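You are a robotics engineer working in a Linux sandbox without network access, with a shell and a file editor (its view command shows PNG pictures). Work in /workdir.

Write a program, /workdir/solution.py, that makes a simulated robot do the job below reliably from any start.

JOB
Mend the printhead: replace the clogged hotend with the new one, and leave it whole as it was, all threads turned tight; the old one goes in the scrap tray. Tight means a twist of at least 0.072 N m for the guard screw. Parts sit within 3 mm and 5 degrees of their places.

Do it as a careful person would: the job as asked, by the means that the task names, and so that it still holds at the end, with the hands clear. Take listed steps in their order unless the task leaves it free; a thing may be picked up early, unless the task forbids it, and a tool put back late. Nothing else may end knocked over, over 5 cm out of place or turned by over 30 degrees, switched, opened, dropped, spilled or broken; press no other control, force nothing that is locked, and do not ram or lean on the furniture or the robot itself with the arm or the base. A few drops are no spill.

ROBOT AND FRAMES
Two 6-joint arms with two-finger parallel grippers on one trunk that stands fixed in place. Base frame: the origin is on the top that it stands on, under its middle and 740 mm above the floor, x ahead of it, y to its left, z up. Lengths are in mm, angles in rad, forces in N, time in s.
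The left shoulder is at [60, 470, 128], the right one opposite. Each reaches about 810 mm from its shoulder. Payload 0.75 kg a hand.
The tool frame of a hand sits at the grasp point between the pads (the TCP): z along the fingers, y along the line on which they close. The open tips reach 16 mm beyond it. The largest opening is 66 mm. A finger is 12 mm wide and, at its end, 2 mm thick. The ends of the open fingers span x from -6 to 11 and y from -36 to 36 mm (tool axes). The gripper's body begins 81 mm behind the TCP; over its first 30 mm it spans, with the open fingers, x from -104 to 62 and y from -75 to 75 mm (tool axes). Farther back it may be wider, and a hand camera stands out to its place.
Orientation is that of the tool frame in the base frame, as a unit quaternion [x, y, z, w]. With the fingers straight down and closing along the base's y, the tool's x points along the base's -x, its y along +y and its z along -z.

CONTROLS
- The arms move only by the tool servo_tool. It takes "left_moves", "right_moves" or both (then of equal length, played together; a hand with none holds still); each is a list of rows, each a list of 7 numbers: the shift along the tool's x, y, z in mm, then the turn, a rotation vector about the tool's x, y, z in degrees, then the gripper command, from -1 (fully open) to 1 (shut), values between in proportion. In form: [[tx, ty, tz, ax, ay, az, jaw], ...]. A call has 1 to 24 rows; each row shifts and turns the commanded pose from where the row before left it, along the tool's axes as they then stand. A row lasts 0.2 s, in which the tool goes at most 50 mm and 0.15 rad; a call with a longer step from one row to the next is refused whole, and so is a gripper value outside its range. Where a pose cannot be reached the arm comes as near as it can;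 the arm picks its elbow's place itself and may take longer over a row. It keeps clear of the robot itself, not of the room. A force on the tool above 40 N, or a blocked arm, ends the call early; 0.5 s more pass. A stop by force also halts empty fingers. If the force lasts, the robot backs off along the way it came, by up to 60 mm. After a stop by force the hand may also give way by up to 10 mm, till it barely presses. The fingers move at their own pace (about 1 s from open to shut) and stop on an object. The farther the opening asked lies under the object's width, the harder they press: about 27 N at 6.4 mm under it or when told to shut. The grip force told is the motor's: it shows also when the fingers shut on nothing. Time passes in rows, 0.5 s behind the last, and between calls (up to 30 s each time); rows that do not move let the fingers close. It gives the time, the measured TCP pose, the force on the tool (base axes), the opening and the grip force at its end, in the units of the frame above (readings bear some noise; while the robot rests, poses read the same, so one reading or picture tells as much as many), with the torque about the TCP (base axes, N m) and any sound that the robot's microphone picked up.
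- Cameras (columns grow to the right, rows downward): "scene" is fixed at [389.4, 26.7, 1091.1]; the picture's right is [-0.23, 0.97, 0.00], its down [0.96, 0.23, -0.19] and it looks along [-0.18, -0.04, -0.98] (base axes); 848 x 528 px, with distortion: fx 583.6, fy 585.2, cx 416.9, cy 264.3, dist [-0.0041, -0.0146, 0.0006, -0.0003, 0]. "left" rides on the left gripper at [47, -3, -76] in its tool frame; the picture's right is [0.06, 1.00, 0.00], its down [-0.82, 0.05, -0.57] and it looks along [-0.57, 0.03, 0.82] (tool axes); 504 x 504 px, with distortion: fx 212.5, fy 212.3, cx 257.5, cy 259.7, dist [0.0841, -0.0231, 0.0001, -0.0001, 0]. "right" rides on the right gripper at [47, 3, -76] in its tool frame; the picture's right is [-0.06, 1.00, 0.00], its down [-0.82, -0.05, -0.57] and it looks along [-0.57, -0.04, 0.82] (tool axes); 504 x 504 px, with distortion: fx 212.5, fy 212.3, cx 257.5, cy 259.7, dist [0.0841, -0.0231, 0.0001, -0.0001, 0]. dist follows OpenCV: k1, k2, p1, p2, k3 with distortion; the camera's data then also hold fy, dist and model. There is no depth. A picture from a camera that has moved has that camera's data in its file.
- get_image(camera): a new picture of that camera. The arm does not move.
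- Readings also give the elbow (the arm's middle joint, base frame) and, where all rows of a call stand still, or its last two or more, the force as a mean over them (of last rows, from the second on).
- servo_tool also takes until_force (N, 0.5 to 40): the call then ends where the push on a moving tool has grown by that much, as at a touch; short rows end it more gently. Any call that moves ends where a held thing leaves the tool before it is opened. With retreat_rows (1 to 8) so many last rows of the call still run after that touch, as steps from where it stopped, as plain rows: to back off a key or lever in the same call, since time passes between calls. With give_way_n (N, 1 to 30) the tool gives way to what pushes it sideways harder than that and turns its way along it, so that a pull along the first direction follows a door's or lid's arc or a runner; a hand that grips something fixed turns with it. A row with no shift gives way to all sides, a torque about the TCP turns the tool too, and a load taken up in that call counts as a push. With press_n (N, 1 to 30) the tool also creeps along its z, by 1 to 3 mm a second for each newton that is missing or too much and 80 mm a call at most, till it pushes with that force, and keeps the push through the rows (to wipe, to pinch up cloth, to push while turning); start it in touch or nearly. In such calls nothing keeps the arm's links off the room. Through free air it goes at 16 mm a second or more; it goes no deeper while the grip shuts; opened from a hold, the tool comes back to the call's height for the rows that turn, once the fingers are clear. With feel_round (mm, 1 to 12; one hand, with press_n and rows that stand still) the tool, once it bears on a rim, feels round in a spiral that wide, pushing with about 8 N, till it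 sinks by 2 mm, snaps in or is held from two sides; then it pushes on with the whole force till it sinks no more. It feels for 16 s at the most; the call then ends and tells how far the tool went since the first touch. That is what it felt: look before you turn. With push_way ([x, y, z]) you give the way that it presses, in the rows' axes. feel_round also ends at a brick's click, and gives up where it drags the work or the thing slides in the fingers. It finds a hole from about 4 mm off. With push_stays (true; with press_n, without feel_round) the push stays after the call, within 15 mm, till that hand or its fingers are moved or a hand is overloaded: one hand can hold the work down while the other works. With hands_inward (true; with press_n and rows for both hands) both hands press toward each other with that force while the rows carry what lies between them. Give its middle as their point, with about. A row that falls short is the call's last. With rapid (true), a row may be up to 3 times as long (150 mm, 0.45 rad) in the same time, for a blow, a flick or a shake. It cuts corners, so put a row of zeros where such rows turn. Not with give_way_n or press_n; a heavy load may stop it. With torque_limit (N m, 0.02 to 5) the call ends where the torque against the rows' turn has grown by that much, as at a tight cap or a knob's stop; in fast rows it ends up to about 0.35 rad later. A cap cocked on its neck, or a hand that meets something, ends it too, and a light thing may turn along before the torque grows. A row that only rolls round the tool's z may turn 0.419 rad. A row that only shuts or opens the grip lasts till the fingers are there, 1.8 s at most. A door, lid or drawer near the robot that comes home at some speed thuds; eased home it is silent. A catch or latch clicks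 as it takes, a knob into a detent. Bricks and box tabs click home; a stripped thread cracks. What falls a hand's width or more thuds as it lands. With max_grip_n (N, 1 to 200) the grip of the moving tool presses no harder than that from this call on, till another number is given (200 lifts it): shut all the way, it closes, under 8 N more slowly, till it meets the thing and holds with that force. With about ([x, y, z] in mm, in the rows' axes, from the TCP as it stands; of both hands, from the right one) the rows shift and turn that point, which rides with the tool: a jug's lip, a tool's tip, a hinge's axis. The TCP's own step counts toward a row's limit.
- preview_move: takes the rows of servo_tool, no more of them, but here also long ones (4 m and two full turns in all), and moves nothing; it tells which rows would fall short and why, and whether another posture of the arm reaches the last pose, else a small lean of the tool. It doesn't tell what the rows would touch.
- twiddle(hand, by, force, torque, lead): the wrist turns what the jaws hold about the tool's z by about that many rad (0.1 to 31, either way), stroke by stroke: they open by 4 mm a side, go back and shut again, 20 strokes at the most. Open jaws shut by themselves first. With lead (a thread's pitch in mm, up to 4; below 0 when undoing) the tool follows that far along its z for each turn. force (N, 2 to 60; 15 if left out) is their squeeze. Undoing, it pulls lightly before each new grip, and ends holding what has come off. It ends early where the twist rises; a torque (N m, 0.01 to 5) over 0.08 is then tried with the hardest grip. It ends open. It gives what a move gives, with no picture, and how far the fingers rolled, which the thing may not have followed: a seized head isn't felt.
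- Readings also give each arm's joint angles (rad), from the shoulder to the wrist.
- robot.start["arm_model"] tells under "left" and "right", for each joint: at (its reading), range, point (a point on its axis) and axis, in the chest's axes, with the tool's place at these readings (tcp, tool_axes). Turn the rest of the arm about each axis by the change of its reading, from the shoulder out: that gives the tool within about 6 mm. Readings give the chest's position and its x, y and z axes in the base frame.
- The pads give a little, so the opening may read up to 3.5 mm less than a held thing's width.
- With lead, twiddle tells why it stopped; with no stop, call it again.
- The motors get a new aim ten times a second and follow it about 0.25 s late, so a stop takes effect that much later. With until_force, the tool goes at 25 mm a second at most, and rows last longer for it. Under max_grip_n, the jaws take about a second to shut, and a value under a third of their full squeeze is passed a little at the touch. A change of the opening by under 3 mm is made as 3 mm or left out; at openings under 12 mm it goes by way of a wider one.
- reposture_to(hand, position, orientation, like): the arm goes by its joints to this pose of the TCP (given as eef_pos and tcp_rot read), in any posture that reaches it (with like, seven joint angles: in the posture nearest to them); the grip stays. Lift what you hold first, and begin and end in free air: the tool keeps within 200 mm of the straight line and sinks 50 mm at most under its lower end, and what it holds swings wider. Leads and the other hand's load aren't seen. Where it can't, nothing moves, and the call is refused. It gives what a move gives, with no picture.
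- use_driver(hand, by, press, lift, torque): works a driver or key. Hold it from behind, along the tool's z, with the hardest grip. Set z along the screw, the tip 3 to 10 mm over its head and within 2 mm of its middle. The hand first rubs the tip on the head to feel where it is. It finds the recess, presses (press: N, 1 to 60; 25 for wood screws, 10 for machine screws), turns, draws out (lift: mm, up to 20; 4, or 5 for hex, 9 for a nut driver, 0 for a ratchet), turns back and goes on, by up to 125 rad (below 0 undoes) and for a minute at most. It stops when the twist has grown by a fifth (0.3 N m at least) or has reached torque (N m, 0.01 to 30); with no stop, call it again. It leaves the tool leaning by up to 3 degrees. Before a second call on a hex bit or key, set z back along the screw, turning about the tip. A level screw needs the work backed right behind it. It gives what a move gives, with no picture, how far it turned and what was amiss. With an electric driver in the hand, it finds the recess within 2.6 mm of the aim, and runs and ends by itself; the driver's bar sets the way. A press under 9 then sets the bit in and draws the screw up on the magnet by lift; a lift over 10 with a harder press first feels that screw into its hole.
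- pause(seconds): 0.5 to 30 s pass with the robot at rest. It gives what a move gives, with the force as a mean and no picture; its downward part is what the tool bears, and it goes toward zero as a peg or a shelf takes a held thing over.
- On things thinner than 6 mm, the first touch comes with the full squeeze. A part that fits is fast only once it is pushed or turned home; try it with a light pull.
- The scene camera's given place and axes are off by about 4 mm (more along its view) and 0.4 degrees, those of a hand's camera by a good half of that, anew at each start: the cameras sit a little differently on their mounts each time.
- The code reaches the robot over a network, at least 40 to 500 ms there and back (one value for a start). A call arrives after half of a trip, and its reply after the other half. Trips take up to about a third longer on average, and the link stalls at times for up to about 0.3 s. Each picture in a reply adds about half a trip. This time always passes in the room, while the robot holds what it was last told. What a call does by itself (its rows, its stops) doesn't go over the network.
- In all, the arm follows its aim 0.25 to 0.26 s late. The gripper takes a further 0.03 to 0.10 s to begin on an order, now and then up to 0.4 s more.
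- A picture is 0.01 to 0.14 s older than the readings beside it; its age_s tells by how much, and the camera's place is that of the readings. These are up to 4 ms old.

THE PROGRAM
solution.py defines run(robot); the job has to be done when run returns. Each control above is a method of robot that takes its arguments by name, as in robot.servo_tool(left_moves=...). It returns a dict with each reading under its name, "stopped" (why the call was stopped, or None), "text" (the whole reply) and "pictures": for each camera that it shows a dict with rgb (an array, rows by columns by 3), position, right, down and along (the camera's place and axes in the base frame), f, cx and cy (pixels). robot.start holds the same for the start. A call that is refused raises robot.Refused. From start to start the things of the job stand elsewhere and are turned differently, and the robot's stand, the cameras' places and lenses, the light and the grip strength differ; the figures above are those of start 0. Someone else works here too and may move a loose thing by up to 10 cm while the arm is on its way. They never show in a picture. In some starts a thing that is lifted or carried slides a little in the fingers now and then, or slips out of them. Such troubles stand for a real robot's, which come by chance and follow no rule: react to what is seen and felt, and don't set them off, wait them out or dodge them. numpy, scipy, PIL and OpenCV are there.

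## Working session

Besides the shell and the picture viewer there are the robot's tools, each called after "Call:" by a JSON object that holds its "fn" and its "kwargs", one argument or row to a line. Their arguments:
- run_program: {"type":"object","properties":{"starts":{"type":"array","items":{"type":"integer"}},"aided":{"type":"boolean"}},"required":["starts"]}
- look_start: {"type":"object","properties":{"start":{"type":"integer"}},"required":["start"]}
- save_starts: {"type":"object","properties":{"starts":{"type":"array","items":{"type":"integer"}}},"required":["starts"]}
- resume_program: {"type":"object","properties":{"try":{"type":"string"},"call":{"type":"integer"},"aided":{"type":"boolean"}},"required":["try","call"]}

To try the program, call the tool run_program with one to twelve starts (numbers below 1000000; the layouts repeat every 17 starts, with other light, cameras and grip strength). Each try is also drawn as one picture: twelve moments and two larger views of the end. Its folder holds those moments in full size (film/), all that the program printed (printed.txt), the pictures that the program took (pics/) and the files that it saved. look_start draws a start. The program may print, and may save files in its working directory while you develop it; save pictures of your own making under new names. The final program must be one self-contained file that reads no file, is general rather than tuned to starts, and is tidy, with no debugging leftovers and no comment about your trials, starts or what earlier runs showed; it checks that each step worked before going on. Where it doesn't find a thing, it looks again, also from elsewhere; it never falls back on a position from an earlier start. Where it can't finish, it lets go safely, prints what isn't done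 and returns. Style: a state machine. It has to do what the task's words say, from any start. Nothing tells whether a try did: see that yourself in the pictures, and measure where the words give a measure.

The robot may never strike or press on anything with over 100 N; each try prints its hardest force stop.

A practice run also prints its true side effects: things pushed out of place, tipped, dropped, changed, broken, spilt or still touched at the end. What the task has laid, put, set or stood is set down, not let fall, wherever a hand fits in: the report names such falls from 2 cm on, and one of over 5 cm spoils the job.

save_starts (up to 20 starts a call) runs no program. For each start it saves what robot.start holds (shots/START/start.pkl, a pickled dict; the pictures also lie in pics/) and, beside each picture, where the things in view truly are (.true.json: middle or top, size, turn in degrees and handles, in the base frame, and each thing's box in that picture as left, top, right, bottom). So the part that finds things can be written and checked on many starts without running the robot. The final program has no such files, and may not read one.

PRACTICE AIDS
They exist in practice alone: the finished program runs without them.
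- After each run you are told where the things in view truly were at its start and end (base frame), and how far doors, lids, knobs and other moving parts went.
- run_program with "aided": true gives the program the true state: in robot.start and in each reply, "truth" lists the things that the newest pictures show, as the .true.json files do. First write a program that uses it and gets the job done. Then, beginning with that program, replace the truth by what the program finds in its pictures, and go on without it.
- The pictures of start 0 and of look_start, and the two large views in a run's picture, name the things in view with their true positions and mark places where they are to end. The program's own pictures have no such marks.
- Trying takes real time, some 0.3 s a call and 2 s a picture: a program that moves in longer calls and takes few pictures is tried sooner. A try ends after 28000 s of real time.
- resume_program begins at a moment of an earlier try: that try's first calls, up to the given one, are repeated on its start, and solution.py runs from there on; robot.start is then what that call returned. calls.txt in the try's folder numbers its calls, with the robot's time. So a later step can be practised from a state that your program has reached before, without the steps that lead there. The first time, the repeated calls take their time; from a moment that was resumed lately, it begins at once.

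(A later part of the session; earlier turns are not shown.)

```bash
cd /workdir && sed -n 1,560p src/60_job.py
```

```text
# --------------------------------------------------------------------------- the job

STEPS = ("survey", "calibrate", "unscrew", "guard_off", "duct_off", "clamp_off", "old_out", "scrap",
         "new_in", "clamp_on", "duct_on", "fan_on", "guard_on", "tighten", "finish")
PAD = shift(-3.8, 0, 0)
NECK, SKIRT = (POST_X, 0, 35), (-29, 0, 52)
BLOCK_TOP, DRIVER_REST = 70.0, 6.0
SEATED = (0.4, 0.4, 0.4, 0.005, 0.005, 0.008)
ASKEW = (4, 4, 4, 0.1, 0.1, 0.1)
JOLTED = (0.8, 0.8, 0.15, 0.002, 0.002, 0.015)
FAINT = 0.25
SHY = (-2.5, 0)
HEAD_GLEAM = ((0.35, 0.5), (0.4, 0.15))
HOTEND_LEANS = ((-8, 0), (15, 0), (-25, 0), (-8, 12), (-8, -12), (15, 12), (15, -12), (38, 0), (-38, 0))
RETRY_OFFSETS = ((0, 0), (0, 0), (0.6, 0), (-0.6, 0), (0, 0.7), (0, -0.7), (1.2, 0), (-1.2, 0))


def pinches(point, yaw, turns):
    """Grasps with the fingertips at a point: the upright hand, either way round, after each of the turns about it."""
    return [about(point, turn) @ downward(point, (yaw + half) * DEG) @ shift(0, 0, -TIP) @ PAD
            for turn in turns for half in (0, 180)]


class Hold:
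    """A way to hold a piece: the hand's poses on it, what the jaws then read, and how far they open for it.

    The piece is taken as it lies in start, and set down as in end.
    """

    def __init__(self, grasps, width, opening, start, end):
        self.grasps, self.width, self.opening, self.start, self.end = grasps, width, opening, start, end
        self.upright = start[2, 2] > 0.99

    def fits(self, frame):
        return self.start[2, :3] @ frame[2, :3] > 0.9

    def off(self, tool, way):
        """The hand drawn back: straight up from an upright piece, along the fingers from any other."""
        return shift(0, 0, way) @ tool if self.upright else tool @ shift(0, 0, -way)


class Piece(Thing):
    """A thing that is handled. Of its holds the better ones come first; hold is the one that was used last."""

    def __init__(self, name, shape, rest, grasps, width, opening, counts, weight=0.0):
        super().__init__(name, shape, rest)
        self.holds = [Hold(grasps[:count], width, opening, self.lies[0], self.lies[0]) for count in counts]
        self.hold, self.weight = self.holds[0], weight

    def may_topple(self, axis, lying, pinch, width, tilts, left):
        """Adds a hold for the piece toppled about an axis. The angles, in degrees, are the piece's as it lies,
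        the hand's as it takes it, and the piece's as it is let go."""
        start, end = (self.shape.resting(spin(axis, angle * DEG)) for angle in (lying, left))
        grasps = pinches(pinch, np.arctan2(axis[0], -axis[1]) / DEG, [spin(axis, (tilt - lying) * DEG) for tilt in tilts])
        balls = np.array(HAND_BALLS)
        grasps = [grasp for grasp in grasps
                  if all((apply(lie @ grasp, balls[:, :3])[:, 2] - balls[:, 3]).min() > 12 for lie in (start, end))]
        self.holds.append(Hold(grasps, width, min(width + 18, FULL_OPENING), start, end))
        if not any(self.holds[-1].fits(lie) for lie in self.lies):
            self.lies.append(start)


class Part(Piece):
    """A part of the printhead.

    foot is its lowest height when seated, meets how far above its seat it first touches what guides it,
    guided from where on it finds its seat by itself, and catch where it may catch on the posts.
    Its first hold is the one for putting it in: once it is off, only the grasp that took it off.
    """

    def __init__(self, name, shape, foot, grasps, width, opening, meets, guided, catch=0, counts=(2, 2)):
        super().__init__(name, shape, -foot, grasps, width, opening, counts)
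        self.meets, self.guided, self.catch = meets, guided, catch
        self.lift = 66 - foot + 4 * (shape is GUARD)


def make_hotend(name, shape):
    """Only its first grasp leaves the posts room when it goes in; the leaning ones are for tight places."""
    grasps = pinches((-31, 0, 19), 180, [spin(X, roll * DEG) @ spin(Y, lean * DEG) for lean, roll in HOTEND_LEANS])
    hotend = Part(name, shape, 12, grasps, 20.8, 38, 7, 4, counts=(1, 2, 6, 14, 18))
    hotend.grip_play[3] = 0.1
    return hotend


def make_duct():
    """It is held by the rim round the fan; if it has toppled, by its fins or across its plate."""
    duct = Part("fan duct", DUCT, 10, pinches((-29, 0, 44.4), 90, [np.eye(4)]), 44.9, 54, 14, 11, catch=1)
    duct.guises = [(DUCT, about(DUCT.mark, spin(Z, turn))) for turn in (0, np.pi)]
    duct.may_topple(Y, 62, (-37.5, 0, 15.5), 39.5, (2,), 12)
    duct.may_topple(Y, -78.5, (-25, 0, 16), 39.5, (-8,), -22)
    duct.may_topple(Y, -180, (-31, 0, 22), 39.5, (-45,), -82)
    for side in (1, -1):
        duct.may_topple(X, 59 * side, (-26, -2 * side, 39.5), 51.5, np.multiply((14, 24, 4), side), 0)
        duct.may_topple(X, 180 * side, (-26, -2 * side, 43), 51.5, (40 * side,), 78 * side)
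    duct.may_topple(Y, 180, (-31, 0, 22), 39.5, (0,), 180)
    return duct


def make_fan():
    fan = Part("small fan", FAN_HUB, 44, pinches((-29, 0, 49.5), 90, [np.eye(4)]), 39.5, 54, 4, 2)
    fan.guises = [(FAN, about(FAN.mark, spin(X, turn))) for turn in (0, np.pi)]
    for lying, height, tilts, left in ((90, 50.5, (45, 52), 0), (180, 48, (45,), 90), (90, 49, (0,), 90), (180, 49, (0,), 180)):
        for axis, side in itertools.product((X, Y), (1, -1)):
            fan.may_topple(axis, lying * side, (-29, 0, height), 39.5, np.multiply(tilts, side), left * side)
    return fan


def make_driver():
    """It comes to lie on a side, or on an edge and its bar. A slanting hold lets it be stood in its block from there."""
    driver = Piece("electric driver", DRIVER, DRIVER_REST, [], 41.3, FULL_OPENING, [0], weight=4.5)
    for tilts, height in (((42, 34), 143), ((0,), 152)):
        for roll, width in ((0, 41.3), (90, 41.3), (57, 53), (123, 53)):
            axis = spin(Z, roll * DEG)[:3, 0]
            driver.may_topple(axis, 90, height * Z + 11 * np.cross(axis, Z), width, tilts, 90)
    driver.slanting = driver.holds[1:len(driver.lies)]
    for hold in driver.slanting:
        hold.grasps = [grasp for grasp in hold.grasps if grasp[2, 0] < 0]
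    return driver


class Screw(Thing):
    def __init__(self, name, side):
        super().__init__(name, SCREW)
        self.seat, self.state, self.height = shift(POST_X, side * POST_Y), "unknown", 0.0

    def stands(self, height, state):
        """Notes how far the screw stands above its tight place in the guard."""
        self.place, self.height, self.state = self.seat @ shift(0, 0, height), height, state
        self.loosen((0.4, 0.4, 0.6, 0.005, 0.005, 0.008))


class Job:
    """The state machine. Each state does one step, checks it, and names the next state."""

    def __init__(self, robot):
        self.robot = robot
        self.arms = [Arm(robot, "left"), Arm(robot, "right")]
        self.near, self.far = self.arms
        self.near.other, self.far.other = self.far, self.near
        self.nest, self.carriage = Thing("printhead", NEST), Thing("carriage", CARRIAGE)
        self.guard = Part("fan guard", GUARD, 50, pinches((-26, 0, 51), 90, [np.eye(4)]), 51, 66, 7, 1.5)
        self.clamp = Part("neck clamp", CLAMP, 29.3, pinches(NECK, 90, [np.eye(4)]), 12.7, 30, 22, 19, catch=5)
        self.old, self.new = make_hotend("clogged hotend", OLD_HOTEND), make_hotend("new hotend", NEW_HOTEND)
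        self.duct, self.fan, self.driver = make_duct(), make_fan(), make_driver()
        self.screws = [Screw("left guard screw", 1), Screw("right guard screw", -1)]
        self.block, self.tray, self.leaflet = Thing("tool block", BLOCK), Thing("scrap tray", TRAY), Thing("leaflet", LEAFLET)
        self.bench = Bench(robot, self.arms, self.nest, [
            self.nest, self.carriage, self.old, self.new, self.clamp, self.duct, self.fan, self.guard, *self.screws,
            self.driver, self.block, self.tray, self.leaflet])
        self.room = None
        self.bar = self.bar_as_found = self.driver_yaw = None

    def run(self, state="survey"):
        failures = dict.fromkeys(STEPS, 0)
        while state != "done":
            following = self.attempt(getattr(self, state))
            failures[state] += following is None or following != "done" and STEPS.index(following) <= STEPS.index(state)
            if failures[state] > 7:
                return self.give_up(state)
            state = following or state
        print("Done: the new hotend is in, the guard screws are tight, and the clogged hotend lies in the scrap tray.")

    # ---- states

    def survey(self):
        """Lifts both hands, and finds the printhead and what stands in the way."""
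        for arm in self.arms:
            arm.hold()
            self.rise(arm)
        self.bench.find(self.nest, shape=PRINTHEAD)
        self.carriage.put(self.nest.pose, self.nest, JOLTED)
        for part in (self.old, self.clamp, self.duct, self.guard):
            part.put(self.nest.pose, self.carriage, SEATED)
        self.fan.put(self.nest.pose, self.duct, SEATED)
        for screw in self.screws:
            screw.put(self.nest.pose @ screw.seat, self.guard, SEATED)
        self.near, self.far = sorted(self.arms, key=lambda arm: norm(arm.shoulder - self.nest.middle))
        pictures = [self.bench.scene_picture()] + [arm.picture() for arm in self.arms]
        for thing in (self.leaflet, self.block, self.driver, self.tray, self.new):
            self.bench.spot(thing, pictures)
        return "calibrate"

    def calibrate(self):
        """Learns on the printhead what each arm's readings are off by, and then places all things anew."""
        guard = self.guard.middle
        self.near.stand_doubt = np.array([15, 15, 3, 0.003, 0.003, 0.02])
        self.learn_arm(self.near, [[self.near.facing(guard, turn + twist, tilt, distance + more) for more in (0, 40, 90) for twist in (0, -turn / 3)]
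                                   for turn, tilt, distance in ((0, 0, 230), (85, 0, 160), (-85, 0, 160), (0, 25, 180))])
        change = self.near.anchor()
        self.bench.scene_change = change @ self.bench.scene_change
        for thing in self.bench.things:
            thing.place = change @ thing.place if thing.on is None else thing.place
        self.near.stand_doubt = self.far.stand_doubt
        self.bench.travel(self.near, self.bench.perch(self.near))
        guard = self.guard.middle
        self.learn_arm(self.far, [[self.far.facing(guard, turn, tilt, distance) for distance in (210, 250, 300, 360) for turn in turns]
                                  for tilt, turns in ((15, (0, 20, -20)), (38, (0, 15, -15)), (25, (35, -35, 20, -20)))])
        self.look_round()
        return "unscrew"

    def unscrew(self):
        self.work_screws("loose")
        return "guard_off"

    def guard_off(self):
        if self.guard.on is self.carriage:
            self.map_room()
            self.take(self.near, self.guard, self.guard.holds[0])
            if not self.draw_off(self.guard):
                for screw in self.screws:
                    screw.state = "unknown"
                return "unscrew"
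        self.park(self.guard, self.near)
        return "duct_off"

    def duct_off(self):
        self.remove(self.duct)
        self.park(self.duct, self.near)
        return "clamp_off"

    def clamp_off(self):
        self.remove(self.clamp)
        self.park(self.clamp, self.near)
        return "old_out"

    def old_out(self):
        if self.old.on is self.carriage:
            self.map_room()
        self.remove(self.old, self.old.holds[1])
        return "scrap"

    def scrap(self):
        """Sets the clogged hotend down in the tray, and sees that it lies there."""
        bench, far, old = self.bench, self.far, self.old
        if old.on is self.carriage:
            return "old_out"
        if old.on is not None or not self.in_tray(old):
            self.fetch(far, old, old.holds[-1:])
        if old.on is far:
            self.lay(far, old, self.place_in_tray())
            self.tray.loosen(SPOTTED)
            old.loosen(SPOTTED)
        if self.tray.vague or old.vague:
            bench.visit(self.tray)
            bench.visit(old, least=FAINT)
        if not self.in_tray(old):
            raise Trouble("the clogged hotend does not lie in the tray")
        bench.travel(far, bench.perch(far))
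        return "new_in"

    def new_in(self):
        self.install(self.new)
        return "clamp_on"

    def clamp_on(self):
        self.install(self.clamp)
        return "duct_on"

    def duct_on(self):
        self.install(self.duct)
        return "fan_on"

    def fan_on(self):
        """The fan has stayed on the duct, unless that has had a fall."""
        bench, fan = self.bench, self.fan
        if fan.place is None or fan.on is self.duct:
            fan.shape = FAN_HUB
            fan.put(self.duct.pose, self.duct, (1, 1, 0.4, 0.005, 0.005, 0.008))
            if bench.observe(self.near, fan)[fan] > 0.6 or bench.observe(bench.face(fan), fan)[fan] > 0.6:
                fan.put(self.duct.pose, self.duct, SEATED)
                return "guard_on"
            self.lose_fan()
            bench.find(fan)
        self.install(fan)
        fan.put(self.duct.pose, self.duct)
        return "fan_on"

    def guard_on(self):
        self.install(self.guard)
        self.inspect_guard()
        return "tighten"

    def tighten(self):
        self.work_screws("tight")
        return "finish"

    def finish(self):
        """Takes the hands clear, and has a last look at the printhead and the tray."""
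        self.check_seated(self.guard)
        self.look_round()
        self.scrap()
        for arm in self.arms:
            self.bench.travel(arm, self.bench.perch(arm), FULL_OPENING)
        return "done"

    # ---- getting one's bearings

    def rise(self, arm):
        """Lifts the hand out of whatever it is among, leaning the arm back where it is far out, and takes it to its perch."""
        path = [arm.joints(arm.read)]
        while arm.forward(path[-1])[2, 3] < 330:
            _, wrist, tool = arm.links(path[-1])
            far_out = norm((wrist - arm.shoulder)[:2]) > 260
            path.append(path[-1] - (0, 0.04, 0, 0, 0, 0) if far_out else arm.joints(shift(0, 0, 20) @ tool))
        arm.follow(path, FULL_OPENING)
        self.bench.travel(arm, self.bench.perch(arm), FULL_OPENING)

    def learn_arm(self, arm, views):
        """Looks at the printhead from one pose out of each list of views."""
        chosen = [poses[0] for poses in (self.bench.choose(arm, ([view] for view in options), good=45, least=20) for options in views) if poses]
        if not any(self.bench.travel(arm, view) and arm.calibrate_camera() for view in chosen):
            raise Trouble(f"the {arm.side} camera does not show its fingers")
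        for view in chosen:
            self.bench.travel(arm, view)
            doubt = ((14, 0.07), (6, 0.04), (3, 0.015))[min(len(arm.sightings), 2)]
            self.bench.observe(arm, hand=doubt)
        if len(arm.sightings) < 2:
            raise Trouble(f"the {arm.side} camera does not show the printhead")

    def map_room(self):
        """Takes the hands to their perches, and notes where the table is bare. Gives the pictures."""
        bench = self.bench
        perched = [arm for arm in (self.far, self.near)
                   if bench.travel(arm, bench.perch(arm), None if bench.load(arm) else FULL_OPENING, must=False)]
        pictures = [arm.picture() for arm in perched] + [bench.scene_picture()]
        self.room = Room(pictures)
        return pictures

    def look_round(self):
        """Looks again for all that stands loose on the table.

        A part that has fallen over the printhead, and does not show beside it, is taken to lie on the carriage.
        """
        bench, pictures = self.bench, self.map_room()
        if self.leaflet.place is None:
            bench.spot(self.leaflet, pictures)
        loose = [thing for thing in (self.block, self.driver, self.tray, self.guard, self.duct, self.clamp, self.new, self.old, self.fan)
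                 if (thing.on is None or thing.fallen) and (thing is not self.fan or thing.place is not None)]
        missing = [thing for thing in loose if not bench.spot(thing, pictures, None if thing.place is None else 150)]
        for thing in loose:
            if thing.fallen and thing is not self.driver and (np.abs(apply(inverse(self.nest.pose), thing.middle)[:2]) < (72, 55)).all():
                frame = level(thing.pose, 0) if thing is self.new and thing not in missing else self.carriage.pose
                thing.put(frame, self.carriage, SEATED if thing is self.old else ASKEW)
            elif thing in missing and thing.vague:
                bench.find(thing, must=thing.place is None)

    # ---- taking and laying parts

    def grasp_for(self, arm, piece, frame, hold, least=4):
        """The best grasp of a hold for a piece that lies at frame, or None."""
        ignore = [piece, arm.other] + [self.nest] * int(piece.on is self.carriage)
        grasps = sorted(hold.grasps, key=lambda grasp: (round(1 + (hold.start @ grasp)[2, 2], 3), abs(arm.joints(frame @ grasp)[5]) > 2.2))
        options = ([frame @ grasp, hold.off(frame @ grasp, 45)] for grasp in grasps)
        poses = self.bench.choose(arm, options, 16, least, ignore=ignore, opening=hold.opening, table=False, laden=False)
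        return poses and inverse(frame) @ poses[0]

    def way_to_take(self, arms, piece, frame, holds, least):
        """The first hand and hold that get at a piece which lies at frame, or None."""
        return next(((arm, hold) for hold in holds for arm in arms
                     if hold.fits(frame) and self.grasp_for(arm, piece, frame, hold, least) is not None), None)

    def take(self, arm, piece, hold):
        """Shuts the fingers on a piece, where it sits or lies."""
        bench, seated = self.bench, piece.on is self.carriage
        for other in self.held(arm):
            self.park(other, arm)
        opening = hold.opening + 18 * (seated and piece in (self.old, self.new))
        for _ in range(4):
            grasp = self.grasp_for(arm, piece, piece.pose, hold) if hold.fits(piece.pose) else None
            if grasp is None:
                raise Trouble(f"the {arm.side} hand cannot get at the {piece.name}")
            bench.travel(arm, hold.off(piece.pose @ grasp, 45), opening)
            if not seated:
                piece.widen(ON_TABLE)
            if seated and self.carriage_lifted(arm):
                self.seat_carriage()
            elif seated or bench.sight(arm, piece):
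                break
        else:
            raise Trouble(f"the {piece.name} does not stay in one place")
        on_ground = 4 * (piece is self.guard and not seated)
        for _ in range(3):
            arm.move(hold.off(piece.pose @ grasp, 17), 14)
            if not seated:
                piece.loosen((1.5, 1.5, 1, 0.006, 0.006, 0.03))
            if bench.observe(arm, piece)[piece] < 0.45 and not seated:
                raise Trouble(f"the {piece.name} is gone from under the hand")
            if not seated:
                piece.place[2, 3] += max(0, apply(piece.grounded(piece.pose), piece.shape.mark)[2] - 1.5 - piece.middle[2])
            target = shift(0, 0, on_ground) @ piece.pose @ grasp
            arm.settle(target, 1.2 if on_ground else 0.7, 5, (0, 0, TIP), (hold.off(target, 10) - target)[:3, 3])
            if on_ground:
                arm.nudge(-2 * Z, -4 * Z)
            if abs(arm.grip(0) - hold.width) < 2.5:
                if seated:
                    hold.grasps = [grasp]
                return self.note_grip(arm, piece, hold)
            arm.grip(opening)
        if not seated:
            piece.loosen(SPOTTED)
        raise Trouble(f"the fingers did not shut on the {piece.name} as they should")

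    def note_grip(self, arm, piece, hold):
        piece.put(piece.pose, arm, piece.grip_play * IN_HAND)
        piece.hold, piece.fallen, arm.weight = hold, False, piece.weight

    def held(self, arm):
        return [thing for thing in self.bench.things if thing.on is arm]

    def fetch(self, taker, piece, wanted):
        """Gets a piece into a hand by one of the wanted holds. If need be, it is first turned over or laid elsewhere."""
        bench, arms = self.bench, (self.near, self.far)

        def suits(frame):
            frame = piece.grounded(frame)
            if not any(hold.fits(frame) for hold in wanted):
                return self.way_to_take(arms, piece, frame, [hold for hold in piece.holds if not hold.fits(hold.end)], 14)
            direct = piece.on is taker or piece.hold.upright
            return self.way_to_take([taker], piece, frame, wanted if direct else piece.holds, 14)

        for _ in range(5):
            if piece.on is None:
                if piece.vague or piece.fallen:
                    bench.visit(piece, least=FAINT if piece is self.old else 0.5)
                holds = [hold for hold in piece.holds if hold.fits(piece.pose)]
                detour = ([taker], holds, 9) if piece.toppled else (arms, holds[:-1], 9)
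                ways = (self.way_to_take(able, piece, piece.pose, choice, least)
                        for able, choice, least in (([taker], wanted, 9), detour, ([taker], wanted, 4), (arms, holds, 4)))
                arm, hold = next(filter(None, ways), (taker, wanted[0]))
                if arm is not taker or hold not in wanted:
                    self.map_room()
                self.take(arm, piece, hold)
                arm.move(shift(0, 0, 35) @ arm.pose, 12)
                self.check_hold(arm, piece)
            holder = piece.on
            if holder is taker and piece.hold in wanted:
                return
            yaws = yaw_of(holder.pose) - yaw_of(piece.hold.end @ inverse(piece.place)) + np.array([0, 45, -45, 90, -90, 135, -135, 180]) * DEG
            self.lay(holder, piece, self.free_spot(holder, piece, (self.nest.middle[0], 0), yaws, suits))
            bench.sight(holder, piece)
            if holder is not taker:
                bench.travel(holder, bench.perch(holder))
        raise Trouble(f"the {piece.name} does not come to lie as it should")

    def check_hold(self, arm, thing):
        """Makes sure that a thing is still in the fingers, and sees how it lies there now."""
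        if arm.opening < thing.hold.width - 4:
            raise Trouble(f"the {thing.name} has slipped from the fingers")
        if thing is self.old:
            return
        picture, before, fits = arm.picture(), thing.place, []
        for doubt in (IN_HAND, (5, 5, 5, 0.15, 0.15, 0.15)):
            thing.put(arm.pose @ before, arm, thing.grip_play * doubt)
            share = self.bench.observe(arm, thing, picture=picture)[thing]
            fits.append((share - 0.08 * len(fits), thing.place, thing.doubt))
            if share > 0.7:
                break
        _, thing.place, thing.doubt = max(fits, key=lambda fit: fit[0])

    def raised(self, part):
        """How far a part is above its seat, in line with the posts."""
        return apply(inverse(self.carriage.pose) @ part.pose, NECK)[2] - NECK[2]

    def carriage_lifted(self, arm, *subjects):
        """Tells, by a look, whether the carriage has come up out of its nest."""
        carriage = self.carriage
        carriage.place = level(carriage.place, 0)
        carriage.loosen((0.8, 0.8, 1.5, 0.025, 0.025, 0.015))
        self.bench.observe(arm, *subjects)
        if carriage.place[2, 3] > 1.5 or tilt_of(carriage.place) > 0.025:
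            return True
        carriage.place = level(carriage.place, 0)
        carriage.loosen(JOLTED)
        return False

    def seat_carriage(self):
        """Takes the carriage by its motor, and draws it off the nest's rim so that it sinks back."""
        arm, carriage = self.near, self.carriage
        grasps = [downward((56, 0, 31), yaw) @ shift(0, 0, -TIP) @ PAD for yaw in (0, np.pi)]
        poses = self.bench.choose(arm, ([shift(0, 0, up) @ carriage.pose @ grasp for up in (0, 45)] for grasp in grasps),
                                  ignore=[self.nest], opening=FULL_OPENING, table=False)
        if not poses:
            raise Trouble("the near hand cannot get at the motor")
        grasp = inverse(carriage.pose) @ poses[0]
        self.bench.travel(arm, poses[1], FULL_OPENING)
        if not self.carriage_lifted(arm):
            return
        arm.move(shift(0, 0, 17) @ carriage.pose @ grasp, 14)
        arm.settle(carriage.pose @ grasp, 1.0, 3)
        arm.grip(0)
        held = inverse(carriage.pose) @ arm.pose
        rounds = [shift(radius * np.cos(angle), radius * np.sin(angle), height) for radius, angle, height
                  in zip(np.linspace(4, 0, 17), np.arange(17) * np.pi / 4, np.linspace(7, 0, 17))]
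        arm.follow([arm.joints(arm.reading_for(self.nest.pose @ step @ held)) for step in rounds], touch=True)
        arm.ease()
        arm.grip(FULL_OPENING)
        arm.move(shift(0, 0, 45) @ arm.pose, 12)
        carriage.place = np.eye(4)

    def draw_off(self, part):
        """Lifts a part that the fingers hold off the carriage, swaying it where it catches. If it won't come, lets go."""
        arm, start = self.near, self.near.pose
        posts, axes = apply(self.carriage.pose, (POST_X, 0, 42)), self.carriage.pose[:3, :3]
        height = part.catch + 4.5

        def lag():
            return start[2, 3] + height - arm.pose[2, 3]

        def sway():
            heights = np.minimum(height + np.linspace(-lag(), lag(), 14), height)
            tilts = [3 * DEG * axes @ (np.sin(angle), np.cos(angle), 0) for angle in np.arange(14) * np.pi / 4]
            arm.follow([arm.joints(arm.reading_for(shift(0, 0, up) @ about(posts, pose(turn=tilt)) @ start))
                        for up, tilt in [*zip(heights, tilts), *[(height, 0 * Z)] * 2]], touch=True)

        while height < part.meets + 9:
            if not part.catch or height > part.catch + 5:
                arm.move(shift(0, 0, height) @ start, 2.5, touch=True)
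            for _ in range(3):
                if part.catch and lag() > 2.3:
                    sway()
            lifted = (lag() > 2.3 or height > part.meets + 4) and self.carriage_lifted(arm, part)
            if lifted and self.raised(part) < part.catch + 5:
                arm.move(shift(0, 0, 1) @ start, 3, touch=True)
                self.let_go(arm, part, self.carriage.pose, self.carriage)
                return False
            height += 2.5 if lag() > 2.3 else 4.5
        arm.move(shift(0, 0, part.lift) @ start, 8)
        self.check_hold(arm, part)
        return True

    def remove(self, part, hold=None):
        """Takes a part off the carriage, with a fresh grip as often as it binds."""
        for _ in range(6):
            if part.on is not self.carriage:
                return
            self.take(self.near, part, hold or part.holds[0])
            self.draw_off(part)
        if part.on is self.carriage:
            raise Trouble(f"the {part.name} does not come off")

    def let_go(self, arm, piece, frame, on=None):
        arm.weight = 0.0
        arm.ease()
        arm.grip(piece.hold.opening)
        piece.put(frame, on, SEATED if on is self.carriage else ON_TABLE)
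        piece.fallen = not piece.hold.upright
        arm.move(piece.hold.off(arm.pose, 45), 12)

    def lay(self, arm, piece, frame):
        """Sets a piece down at a pose, feeling for the ground."""
        def aim(height):
            return shift(0, 0, height) @ frame @ inverse(piece.place)

        self.bench.travel(arm, aim(45))
        self.check_hold(arm, piece)
        arm.move(aim(7), 13)
        for height in (-1, -3.5, -6):
            before = arm.pose[2, 3]
```

```bash
cd /workdir && sed -n 561,1107p src/60_job.py
```

```text
            arm.move(aim(height), 2.5, touch=True)
            if arm.pose[2, 3] - aim(height)[2, 3] > 1.8 or before - arm.pose[2, 3] < 0.7:
                break
        if arm.pose[2, 3] - aim(0)[2, 3] > 8:
            raise Trouble(f"something is in the way under the {piece.name}")
        self.let_go(arm, piece, shift(0, 0, frame[2, 3] - piece.hold.end[2, 3]) @ piece.grounded(piece.pose))

    def free_spot(self, arm, piece, towards, yaws, suits=lambda frame: True):
        """A place on the bare table, as near to a point as may be, for the piece that a hand holds."""
        hold, tool = piece.hold, inverse(piece.place)
        fingers = np.array([(0, side * (hold.opening / 2 + 8), TIP) for side in (1, -1)])
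        footprint = np.vstack([piece.shape.points, apply(tool, fingers)])
        lie = shift(*-apply(hold.end @ tool, (0, 0, TIP))[:2]) @ hold.end
        waiting = [thing.middle[:2] for thing in (self.new, self.old) if thing.on is None]
        cells = grid(np.arange(-150, 450, 15), np.arange(-420, 421, 15))
        cells = cells[self.room(cells) > 14]

        def options():
            for cell in cells[np.argsort(np.linalg.norm(cells - towards, axis=1))][:500 if hold.upright else None]:
                for yaw in yaws:
                    frame = flat(*cell, yaw) @ lie
                    points = apply(frame, footprint)
                    if self.room(points).min() > 13 and all(np.linalg.norm(points[:, :2] - other, axis=1).min() > 75 for other in waiting):
                        poses = [frame @ tool, shift(0, 0, 50) @ frame @ tool, hold.off(frame @ tool, 45)]
                        if all(map(arm.reaches, poses)) and suits(frame):
                            yield poses

        poses = self.bench.choose(arm, options(), 26, 8, opening=hold.opening, table=False)
        if not poses:
            raise Trouble(f"no room on the table for the {piece.name}")
        return poses[0] @ piece.place

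    def park(self, piece, arm):
        """Lays the piece that a hand holds on the table, on that hand's side of the printhead."""
        if piece.on is arm:
            side = unit(arm.shoulder[:2] - self.nest.middle[:2])
            yaws = yaw_of(self.nest.pose) + np.array([0, 45, -45, 90, -90] + [135, -135, 180] * (not piece.hold.upright)) * DEG
            self.lay(arm, piece, self.free_spot(arm, piece, apply(self.nest.pose, GUARD.mark)[:2] + 130 * side, yaws))
            self.bench.sight(arm, piece)

    def in_tray(self, hotend):
        ends = apply(inverse(self.tray.pose) @ hotend.pose, [(-62, 0, 23), (-2, 0, 23)])
        return (np.abs(ends[:, :2]) < (62, 52)).all()

    def place_in_tray(self):
        """Brings the clogged hotend over the tray, wherever that now stands, and gives the pose for it there."""
        bench, far, old = self.bench, self.far, self.old
        for _ in range(4):
            frames = (self.tray.pose @ flat(x, y, yaw * DEG, 4) @ old.lies[0] @ shift(3)
                      for x, y in ((0, 0), (12, 0), (-12, 0), (0, 8), (0, -8)) for yaw in range(0, 360, 30))
            options = sorted(([shift(0, 0, up) @ frame @ inverse(old.place) for up in (0, 70)] for frame in frames),
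                             key=lambda poses: abs(far.joints(poses[0])[5]) // 0.9)
            poses = bench.choose(far, options, opening=old.hold.opening, ignore=[self.tray], table=False)
            if not poses:
                raise Trouble("no way into the scrap tray")
            bench.travel(far, poses[1])
            self.tray.widen(ON_TABLE)
            if bench.sight(far, self.tray):
                return poses[0] @ old.place
        raise Trouble("the scrap tray does not stay in one place")

    # ---- putting parts in

    def install(self, part):
        """Takes a part from the table, or off again if it sits askew, and lowers it onto its seat."""
        arm = self.near
        self.remove(part)
        self.fetch(arm, part, part.holds[:1])
        self.bench.travel(arm, self.above_seat(part, part.lift + 6))
        self.check_hold(arm, part)
        if part is self.guard:
            self.land_guard()
        else:
            self.land(part)
        self.let_go(arm, part, self.carriage.pose, self.carriage)
        self.check_seated(part)

    def above_seat(self, part, height, offset=SHY):
        """The hand's pose that has a part so high over its seat."""
        return self.carriage.pose @ shift(*offset, height) @ inverse(part.place)

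    def come_down(self, part, target, within, tries):
        self.near.settle(target, within, tries, apply(part.place, NECK), self.carriage.pose[:3, :3] @ (*SHY, 10))

    def land(self, part):
        self.near.move(self.above_seat(part, part.meets + 7), 10)
        for offset in np.subtract(RETRY_OFFSETS, (0.9 * (part is self.new), 0)):
            self.check_hold(self.near, part)
            self.come_down(part, self.above_seat(part, part.meets + 2, offset), 0.5, 4)
            if self.lower(part) < part.guided:
                return
            self.near.move(self.above_seat(part, part.meets + 4, offset), 4)
        raise Trouble(f"the {part.name} does not find its seat")

    def screw_misses(self):
        """How far, by a look, the screws in the held guard are off their posts: first the one under the camera."""
        guard, side = self.guard, int(np.sign(self.guard.place[0, 1]))
        guard.loosen((0.4, 0.4, 0.4, 0.008, 0.008, 0.008))
        proud = shift(0, 0, max(0, THREAD - self.raised(guard)))
        screws = self.screws[::side]
        for screw in screws:
            screw.put(guard.pose @ screw.seat @ proud, guard, (1.3, 1.3, 0.1, 0.002, 0.002, 0.002))
        shares = self.bench.observe(self.near, guard, *screws)
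        misses = np.array([apply(inverse(self.carriage.pose), screw.middle)[:2] - screw.seat[:2, 3] for screw in screws])
        misses[[shares[screw] < 0.45 for screw in screws]] = 9
        return misses - np.multiply(HEAD_GLEAM, (1, side))

    def screws_in_posts(self, leeway=1.25):
        first, second = self.screw_misses()
        return norm(first) < leeway and norm(second - first) < leeway

    def land_guard(self):
        """Lowers the screws into their posts, and then the guard over the fan.

        A screw that has missed is drawn straight up again before it has room to topple.
        """
        arm, guard = self.near, self.guard
        for side, offset in zip(itertools.cycle((1, -1)), RETRY_OFFSETS):
            if self.raised(guard) > guard.meets:
                self.aim_screws(offset)
            for height, leeway in ((guard.meets - 1.2, 1.6), (THREAD + 0.6, 1.25)):
                for _ in range(5):
                    if self.raised(guard) > height + 0.4:
                        arm.dip(min(1.2, self.raised(guard) - height))
                if not self.screws_in_posts(leeway):
                    arm.dip(self.raised(guard) - guard.meets - 4, 6)
                    break
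            else:
                self.land_skirt(side)
                if self.guard_gap() < 2:
                    return
        raise Trouble("the fan guard does not find its seat")

    def aim_screws(self, offset):
        """The screws hang loosely in the guard, so it is they that are brought over the posts."""
        arm, guard, carriage = self.near, self.guard, self.carriage
        arm.move(shift(0, 0, max(0, guard.meets + 9 - self.raised(guard))) @ arm.pose, 3)
        arm.move(self.above_seat(guard, guard.lift, (-26, 0)), 10)
        carriage.loosen(JOLTED)
        self.check_hold(arm, guard)
        arm.move(self.above_seat(guard, guard.meets + 10), 10)
        self.come_down(guard, self.above_seat(guard, guard.meets + 5, (0, 0)), 1.0, 3)
        wanted, aims = np.array(offset) - (arm.dip_drift(2.3) @ carriage.pose[:3, :3])[:2], []
        for attempt in range(7):
            misses = self.screw_misses() - wanted
            if np.abs(misses).max() > 6:
                raise Trouble("a screw does not hang in the guard")
            askew = np.sign(guard.place[0, 1]) * (misses[0, 0] - misses[1, 0])
            if attempt and norm(misses.mean(0)) + max(0, abs(askew) / 2 - 0.3) < 0.3 + 0.06 * attempt:
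                break
            now = inverse(carriage.pose) @ guard.pose
            aims.append([*apply(now, (POST_X, 0, HEAD_TOP))[:2] - (POST_X, 0) - misses.mean(0), yaw_of(now) + 0.7 * askew / (2 * POST_Y)])
            x, y, yaw = np.mean(aims, 0)
            aim = carriage.pose @ shift(x, y, guard.meets + 2.3) @ about(NECK, spin(Z, yaw))
            self.come_down(guard, aim @ inverse(guard.place), 0.45, 4)

    def land_skirt(self, side):
        """Dips a corner of the guard's skirt beside the loose fan, draws it against the fan, and lowers the rest."""
        arm, guard = self.near, self.guard
        corner, axis = np.array([1, side, 0]), unit(np.array([-0.6 * side, 1, 0]))
        for height, out, dip in ((5.4, 1.5, 0), (5.0, 1.5, 5), (4.8, -1.5, 5), (2.5, -1.5, 1), (-1, 0, 0)):
            tilted = shift(*(out * corner + height * Z)) @ about(SKIRT, spin(axis, dip * DEG))
            arm.move(self.carriage.pose @ tilted @ inverse(guard.place), 2.5, touch=True)
        self.check_hold(arm, guard)

    def guard_gap(self):
        """How far the guard's highest corner is above its seat."""
        return apply(inverse(self.carriage.pose) @ self.guard.pose, grid((-50, -8), (-21, 21), [0]))[:, 2].max()

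    def lower(self, part):
        """Lowers a part from just above its guides for as long as it sinks. Gives how high it is left.

        The hotend comes down a little short of its place, and slides on till its groove drops over the saddle.
        """
        arm, height = self.near, part.meets
        arm.nudge(-2.5 * Z, -5.5 * Z)
        for _ in range(4):
            if part is self.new and self.raised(part) > 5:
                arm.nudge(0.7 * self.carriage.pose[:3, 0])
        for _ in range(3):
            if part is not self.new:
                arm.feel(3, 5)
            self.check_hold(arm, part)
            height, before = self.raised(part), height
            if height < 1 or before - height < 1.5:
                break
            if part is self.new:
                arm.nudge(*np.linspace(0, -(height + 1) * Z, 3)[1:])
        return height

    def check_seated(self, part):
        for _ in range(3):
            part.put(self.carriage.pose, self.carriage, (1, 1, 2.5, 0.03, 0.03, 0.02))
            if not self.carriage_lifted(self.near, part):
                break
            view = self.near.pose
            self.seat_carriage()
            self.bench.travel(self.near, view)
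        share = self.bench.observe(self.near, part)[part]
        if share < 0.55 or self.raised(part) > 1.8 + 1.4 * (part is self.clamp) or tilt_of(part.place) > 3 * DEG:
            raise Trouble(f"the {part.name} does not sit right")
        part.put(self.carriage.pose, self.carriage, SEATED)

    # ---- the electric driver

    def work_screws(self, wanted):
        if any(screw.state != wanted for screw in self.screws):
            self.take_driver()
            self.set_bar(wanted == "tight")
            for screw in sorted(self.screws, key=lambda screw: norm(screw.middle - self.far.shoulder)):
                if screw.state != wanted:
                    self.turn_screw(screw, wanted)
        if self.driver.on is not None or self.driver.fallen or self.bar[1] != self.bar_as_found:
            self.take_driver()
            self.set_bar(self.bar_as_found)
            self.stow_driver()
        self.inspect_guard()
        for screw in self.screws:
            if screw.state != wanted:
                raise Trouble(f"the {screw.name} is not {wanted} yet")

    def over(self, screw, height, turn=0.0):
        """The driver's pose with its tip so high over a screw's head."""
        point = screw.middle + Z * height
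        return flat(*point[:2], self.far.heading(point) - np.pi / 2 + turn, point[2])

    def read_bar(self, picture):
        """Sees toward which side the bar's red end points, and whether it sticks out."""
        frame = inverse(picture.camera) @ self.driver.pose
        bars = list(itertools.product((1, -1), (False, True)))
        nudged = [frame @ shift(x, 0, z) for x in (0, -1, 1) for z in (0, -1, 1)]
        self.bar = max(bars, key=lambda bar: contrast(picture, bar_shape(*bar), nudged, 1.6).max())

    def face_driver(self, hold):
        """Brings the far hand before one of the two black pads of the driver's square body."""
        bench, far, driver = self.bench, self.far, self.driver
        if driver.vague:
            driver.put(self.block.pose @ shift(0, 0, DRIVER_REST), doubt=SPOTTED)
        for _ in range(4):
            ways = [way for way in (driver.pose, driver.pose @ spin(Z, np.pi)) if far.reaches(way @ shift(0, 0, BLOCK_TOP + 24) @ hold)]
            ways.sort(key=lambda way: -way[:2, 1] @ (driver.middle - far.shoulder)[:2])
            options = ([way @ hold @ shift(0, 0, -back) for back in (0, 75)] for way in ways)
            poses = bench.choose(far, options, 8, 0, ignore=[driver], opening=FULL_OPENING)
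            if not poses:
                raise Trouble("the far hand cannot get at the driver")
            driver.put(poses[0] @ inverse(hold), doubt=(5, 5, 2, 0.03, 0.03, 0.08))
            bench.travel(far, poses[1], FULL_OPENING)
            if bench.sight(far, driver):
                picture = far.picture()
                pad = picture.pixels(apply(driver.pose, grid([0], [-21], (140, 158, 176))))
                if np.median(sample(picture.log, pad) @ GREEN) < 0.3:
                    return
                driver.put(driver.pose @ spin(Z, np.pi / 2))
        raise Trouble("the driver does not stay in one place")

    def take_driver(self):
        bench, far, driver = self.bench, self.far, self.driver
        if driver.on is far and driver.hold.upright:
            return
        if driver.toppled or driver.on is not None:
            self.fetch(far, driver, driver.slanting)
            self.stow_driver()
        holds = [leaning((0, 0, 146), np.pi / 2, tilt * DEG) for tilt in (36, 40, 44, 48, 52, 56)]
        hold = next((hold for hold in holds if all(far.reaches(self.over(screw, 35) @ hold) for screw in self.screws)), holds[-1])
        self.face_driver(hold)
        far.move(driver.pose @ hold @ shift(0, 0, -38), 14)
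        driver.loosen((2, 2, 1.5, 0.02, 0.02, 0.04))
        self.block.put(flat(*apply(driver.pose, (0, 0, 60))[:2], yaw_of(self.block.pose)))
        picture = far.picture()
        if bench.observe(far, driver, self.block, picture=picture)[driver] < 0.5:
            raise Trouble("the driver is gone from before the hand")
        self.read_bar(picture)
        self.bar_as_found = self.bar[1] if self.bar_as_found is None else self.bar_as_found
        yaw = yaw_of(inverse(self.block.pose) @ driver.pose)
        self.driver_yaw = yaw if self.driver_yaw is None else yaw + wrap(2 * (self.driver_yaw - yaw)) / 2
        far.move(driver.pose @ hold, 10, touch=True)
        far.settle(driver.pose @ hold, 0.8, 3)
        if abs(far.grip(0) - driver.holds[0].width) > 3:
            far.grip(FULL_OPENING)
            raise Trouble("the fingers did not shut on the driver as they should")
        self.note_grip(far, driver, driver.holds[0])
        start = far.pose
        for height, step in ((10, 3), (35, 8), (62, 8), (BLOCK_TOP + 24, 13)):
            far.move(shift(0, 0, height) @ start, step)
        self.check_hold(far, driver)

    def stow_driver(self):
        bench, far, driver, block = self.bench, self.far, self.driver, self.block

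        ways = ([block.pose @ flat(0, 0, self.driver_yaw + turn * DEG, height) @ inverse(driver.place) for height in (0, BLOCK_TOP + 26)]
                for turn in (0, 20, -20, 180, 45, -45, 135, -135, 90, -90))
        poses = bench.choose(far, ways, 2, -10, ignore=[self.near], opening=FULL_OPENING, laden=False)
        yaw = yaw_of(inverse(block.pose) @ poses[0] @ driver.place) if poses else self.driver_yaw

        def aim(height, x=0, y=0):
            return block.pose @ spin(Z, yaw) @ shift(x, y, height) @ inverse(driver.place)

        for _ in range(3):
            poses = bench.choose(far, ([aim(BLOCK_TOP + 26, x, y)] for y in (-62, -45) for x in (22, -22)), 14, 0)
            bench.travel(far, poses[0] if poses else aim(BLOCK_TOP + 26))
            self.check_hold(far, driver)
            block.loosen(ON_TABLE)
            if bench.sight(far, block):
                break
        far.move(aim(BLOCK_TOP + 16), 14)
        tip = driver.place[:3, 3]
        for x, y in ((0, 0), (0, 3.5), (0, -3.5), (3.5, 0), (-3.5, 0), (0, 7), (0, -7)):
            far.move(aim(BLOCK_TOP + 9, x, y), 5)
            far.settle(aim(BLOCK_TOP + 5, x, y), 0.9, 4, tip)
            far.move(aim(BLOCK_TOP - 6, x, y), 3, touch=True)
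            if driver.pose[2, 3] < block.pose[2, 3] + BLOCK_TOP - 3:
                break
        else:
            raise Trouble("the driver does not find its hole")
        for height in (BLOCK_TOP - 16, 14, DRIVER_REST - 1):
            far.move(aim(height, x, y), 7 if height > 10 else 3, touch=True)
            if driver.pose[2, 3] > block.pose[2, 3] + height + 6:
                raise Trouble("the driver does not go into its hole")
        far.weight = 0.0
        far.ease()
        far.grip(FULL_OPENING)
        driver.put(level(driver.pose, DRIVER_REST), doubt=(3, 3, 2, 0.03, 0.03, 0.05))
        far.move(far.pose @ shift(0, 0, -75), 14)
        bench.sight(far, driver)

    def set_bar(self, driving):
        """Pinches the bar's end in with the near hand, while the far hand holds the driver out to it."""
        bench, near, far, driver = self.bench, self.near, self.far, self.driver
        if self.bar[1] == driving:
            return
        side = -self.bar[0] if driving else self.bar[0]
        pinch = leaning((3 * side, -5, 109), -np.pi / 2, 70 * DEG) @ spin(Z, -side * 14 * DEG) @ shift(0, 0, -TIP) @ PAD
        yaw = far.heading(near.shoulder) - np.pi / 2
        stations = [flat(x, y, yaw, z) @ spin(X, 15 * DEG) @ shift(0, 0, -102)
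                    for z in (260, 300) for x in (170, 140, 210, 250) for y in (0, 40, -40)]
        near_gap = bench.clearance(near, [far], FULL_OPENING)
        fitting = [station for station in stations
                   if all(near.reaches(tool) and near_gap(near.joints(tool)) > MARGIN for tool in (station @ pinch, station @ pinch @ shift(0, 0, -70)))]
        bench.travel(near, bench.perch(near), FULL_OPENING)
        poses = bench.choose(far, ([station @ inverse(driver.place)] for station in fitting))
        if not poses:
            raise Trouble("no room to switch the driver")
        bench.travel(far, poses[0])
        self.check_hold(far, driver)
        bench.travel(near, driver.pose @ pinch @ shift(0, 0, -70), meet=True)
        for back, doubt in ((32, (5, 5, 5, 0.03, 0.03, 0.03)), (0, (2, 2, 2, 0.02, 0.02, 0.02))):
            driver.loosen(doubt)
            if bench.observe(near, driver)[driver] < 0.45:
                raise Trouble("the near camera does not show the driver")
            near.move(driver.pose @ pinch @ shift(0, 0, -back), 10)
        near.move(driver.pose @ pinch)
        with contextlib.suppress(Trouble):  # a bar that snaps over may be reported as a lost hold
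            for force in (8, 18, 32):
                if near.grip(0, max_grip_n=force) < 47.5 or "click" in near.heard:
                    break
        near.grip(FULL_OPENING, max_grip_n=200)
        near.move(near.pose @ shift(0, 0, -70), 14)
        driver.loosen(IN_HAND)
        picture = near.picture()
        bench.observe(near, driver, picture=picture)
        self.read_bar(picture)
        bench.travel(near, bench.perch(near), meet=True)
        self.check_hold(far, driver)
        if self.bar[1] != driving:
            raise Trouble("the driver's bar did not switch")

    def turn_screw(self, screw, wanted):
        """Sets the bit into a screw under the eyes of both hands, and pushes, which makes the driver run."""
        bench, near, far, driver = self.bench, self.near, self.far, self.driver
        hovers = ([self.over(screw, 24, turn * DEG) @ inverse(driver.place)] for turn in (0, 10, -10, 20, -20))
        poses = bench.choose(far, hovers, ignore=[self.nest, near])
        if not poses:
            self.stow_driver()
            raise Trouble(f"the driver does not reach the {screw.name}")
        turn = yaw_of(poses[0] @ driver.place) - yaw_of(self.over(screw, 0))

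        def aim(height):
            return self.over(screw, height, turn) @ inverse(driver.place)

        def watch(view):
            bench.travel(near, view, FULL_OPENING, meet=True)
            if bench.observe(near, driver, screw)[driver] < 0.45:
                raise Trouble("the near camera does not show the bit")

        bench.travel(far, poses[0])
        self.check_hold(far, driver)
        far.move(aim(12), 6)
        pairs = ([near.facing(screw.middle, side + swing, tilt, distance, 33) for side in (40, -40)]
                 for swing in (0, 20, -20, 40, -40) for distance in (235, 265) for tilt in (22, 12))
        views = bench.choose(near, pairs, 18, 8)
        if not views:
            raise Trouble(f"no clear view of the {screw.name}")
        for _ in range(5):
            views.sort(key=lambda view: norm(view[:3, 3] - near.pose[:3, 3]))
            driver.loosen((2, 2, 2, 0.01, 0.01, 0.01))
            watch(views[0])
            watch(views[1])
            done = self.set_bit(screw, aim) and self.run_driver(wanted)
            self.draw_bit()
            if done:
                screw.stands(0 if wanted == "tight" else THREAD, wanted)
            else:
                screw.loosen((0.5, 0.5, 2, 0.003, 0.003, 0.003))
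            far.move(aim(24 if done else 14), 6)
            self.check_hold(far, driver)
            if done:
                return
        self.stow_driver()
        raise Trouble(f"the {screw.name} does not turn {wanted}")

    @property
    def bit_height(self):
        """How far the bit's tip is above where it stands in a tight screw."""
        return apply(inverse(self.carriage.pose), self.driver.pose[:3, 3])[2] - HEAD_TOP + RECESS

    def set_bit(self, screw, aim):
        """Lowers the bit lightly onto a screw. Tells whether it came to stand in the recess."""
        far, driver = self.far, self.driver
        for within in (1.2, 0.8):
            far.settle(aim(4), within, 3, driver.place[:3, 3])
            self.bench.observe(self.near, driver)
        far.nudge(-3 * Z, -6 * Z, -9 * Z)
        miss = driver.pose[:3, 3] - screw.middle
        return norm(miss[:2]) < 3.6 and -RECESS - 3 < miss[2] < 1.5

    def run_driver(self, wanted):
        """Pushes on the driver, which makes it run, till its clutch clicks or the screw has risen out of its thread."""
        start, heights = self.driver.pose[:2, 3], []
        for _ in self.far.press([4, 8] + [13] * 16):
            heights.append(self.bit_height)
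            if norm(self.driver.pose[:2, 3] - start) > 4:
                break
            if wanted == "tight" and "click" in self.far.heard:
                return heights[-1] < THREAD / 2
            if wanted == "loose" and len(heights) > 7 and heights[-1] - heights[-4] < 0.4:
                return heights[-1] > THREAD / 2 or heights[-1] - min(heights) > 0.8 * THREAD
        return False

    def draw_bit(self):
        """Lifts the bit out of the recess, turning it to and fro so that it does not take the carriage along."""
        far, start, tip = self.far, self.far.pose, self.driver.pose[:3, 3]
        for swing in (2.5, 4, 6):
            steps = [(0, swing), (0, swing), (1, 0.5), (2, swing), (3, 0.5), (4, swing), (4.5, swing / 2), (4.5, swing / 2)]
            far.follow([far.joints(far.reading_for(shift(0, 0, up) @ about(tip, spin(Z, turn * DEG)) @ start))
                        for up, turn in steps], touch=True)
            if not self.carriage_lifted(self.near, self.driver):
                return
        raise Trouble("the bit sticks in the screw")

    def inspect_guard(self):
        """Looks from two sides whether the guard lies flat, and how far each screw's head stands above its tight place."""
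        bench, near, guard = self.bench, self.near, self.guard
        between = apply(guard.pose, (POST_X - 10, 0, HEAD_TOP))
        views = bench.choose(near, ([near.facing(between, swing + side, tilt, distance) for side in (40, -40)]
                                    for distance in (140, 165) for tilt in (28, 18) for swing in (0, 25, -25)))
        if not views:
            raise Trouble("no clear view of the screws")
        guard.put(self.carriage.pose, self.carriage, (1, 1, 1.5, 0.05, 0.05, 0.02))
        for screw in self.screws:
            screw.put(self.carriage.pose @ screw.seat @ shift(0, 0, THREAD / 2), self.carriage, (0.3, 0.3, 2.5, 0.002, 0.002, 0.002))
        shares = []
        for view in views:
            bench.travel(near, view, FULL_OPENING)
            shares.append(bench.observe(near, guard, *self.screws))
        gap, heights = self.guard_gap(), [screw.place[2, 3] for screw in self.screws]
        guard.put(self.carriage.pose, self.carriage, SEATED)
        for screw, height in zip(self.screws, heights):
            screw.on = guard
            contradicts = height > 2.6 if screw.state == "tight" else height < 1.6
            screw.stands(height, "unknown" if contradicts else screw.state)
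        for thing in (guard, *self.screws):
            if max(share[thing] for share in shares) < 0.45:
                raise Trouble(f"the {thing.name} is not to be seen in its place")
        if gap > 2.3:
            raise Trouble("the fan guard does not lie flat")

    # ---- when a step fails

    def recover(self):
        """Notes what the hands have lost, takes them clear, and looks at everything anew."""
        for arm in self.arms:
            arm.ease()
            for piece in self.held(arm):
                if arm.opening < piece.hold.width - 4:
                    self.note_fall(arm, piece)
                elif isinstance(piece, Part) and self.on_guides(piece):
                    self.let_go(arm, piece, self.carriage.pose, self.carriage)
        for arm in (self.near, self.far):
            self.back_off(arm)
        self.look_round()

    def note_fall(self, arm, piece):
        """The duct may leave its fan in the fingers, and the new hotend may come to lie on another side."""
        fan, arm.weight = self.fan, 0.0
        if fan.on is piece:
            frame = fan.pose
            self.lose_fan()
            if abs(arm.opening - fan.holds[0].width) < 2.5:
                fan.put(frame)
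                self.note_grip(arm, fan, fan.holds[0])
        if piece is self.new:
            piece.guises = [(NEW_HOTEND, np.eye(4)), (ROLLED_HOTEND, np.eye(4))]
        piece.put(piece.grounded(piece.pose), doubt=SPOTTED)
        piece.fallen = True

    def lose_fan(self):
        fan = self.fan
        fan.shape, fan.on, fan.place, fan.fallen = FAN, None, None, True
        fan.holds[0].grasps = [shift(0, 0, 5) @ grasp for grasp in self.duct.holds[0].grasps]

    def on_guides(self, part):
        place = apply(inverse(self.carriage.pose) @ part.pose, NECK) - NECK
        return norm(place[:2]) < 2.5 and place[2] < part.guided

    def back_off(self, arm):
        """Draws a hand out from among things: an empty one backward, a laden one upward."""
        laden = bool(self.bench.load(arm))
        gap = self.bench.clearance(arm)
        if not laden:
            arm.grip(np.clip(arm.opening + 14, 30, FULL_OPENING), max_grip_n=200)
        for _ in range(4):
            target = shift(0, 0, 25) @ arm.pose if laden else arm.pose @ shift(0, 0, -25)
            if gap(arm.joints(arm.pose)) > 12 or not arm.reaches(target):
                break
            arm.move(target, 7, touch=True)

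    def give_up(self, state):
        """Puts down what the hands hold, takes them clear, and tells what is left to do."""
        for arm in self.arms:
            for thing in self.held(arm):
                for _ in range(3):
                    if thing.on is arm:
                        self.attempt(self.stow_driver if thing is self.driver else lambda: self.park(thing, arm))
            self.attempt(lambda: self.bench.travel(arm, self.bench.perch(arm)))
        print("Not done:", ", ".join(STEPS[STEPS.index(state):]))

    def attempt(self, step):
        """Gives what a step gives; if it fails, says why and recovers as far as that goes."""
        for action in (step, self.recover, self.recover):
            try:
                return action()
            except (Trouble, self.robot.Refused) as trouble:
                print("Trouble:", trouble)


def run(robot):
    Job(robot).run()
```

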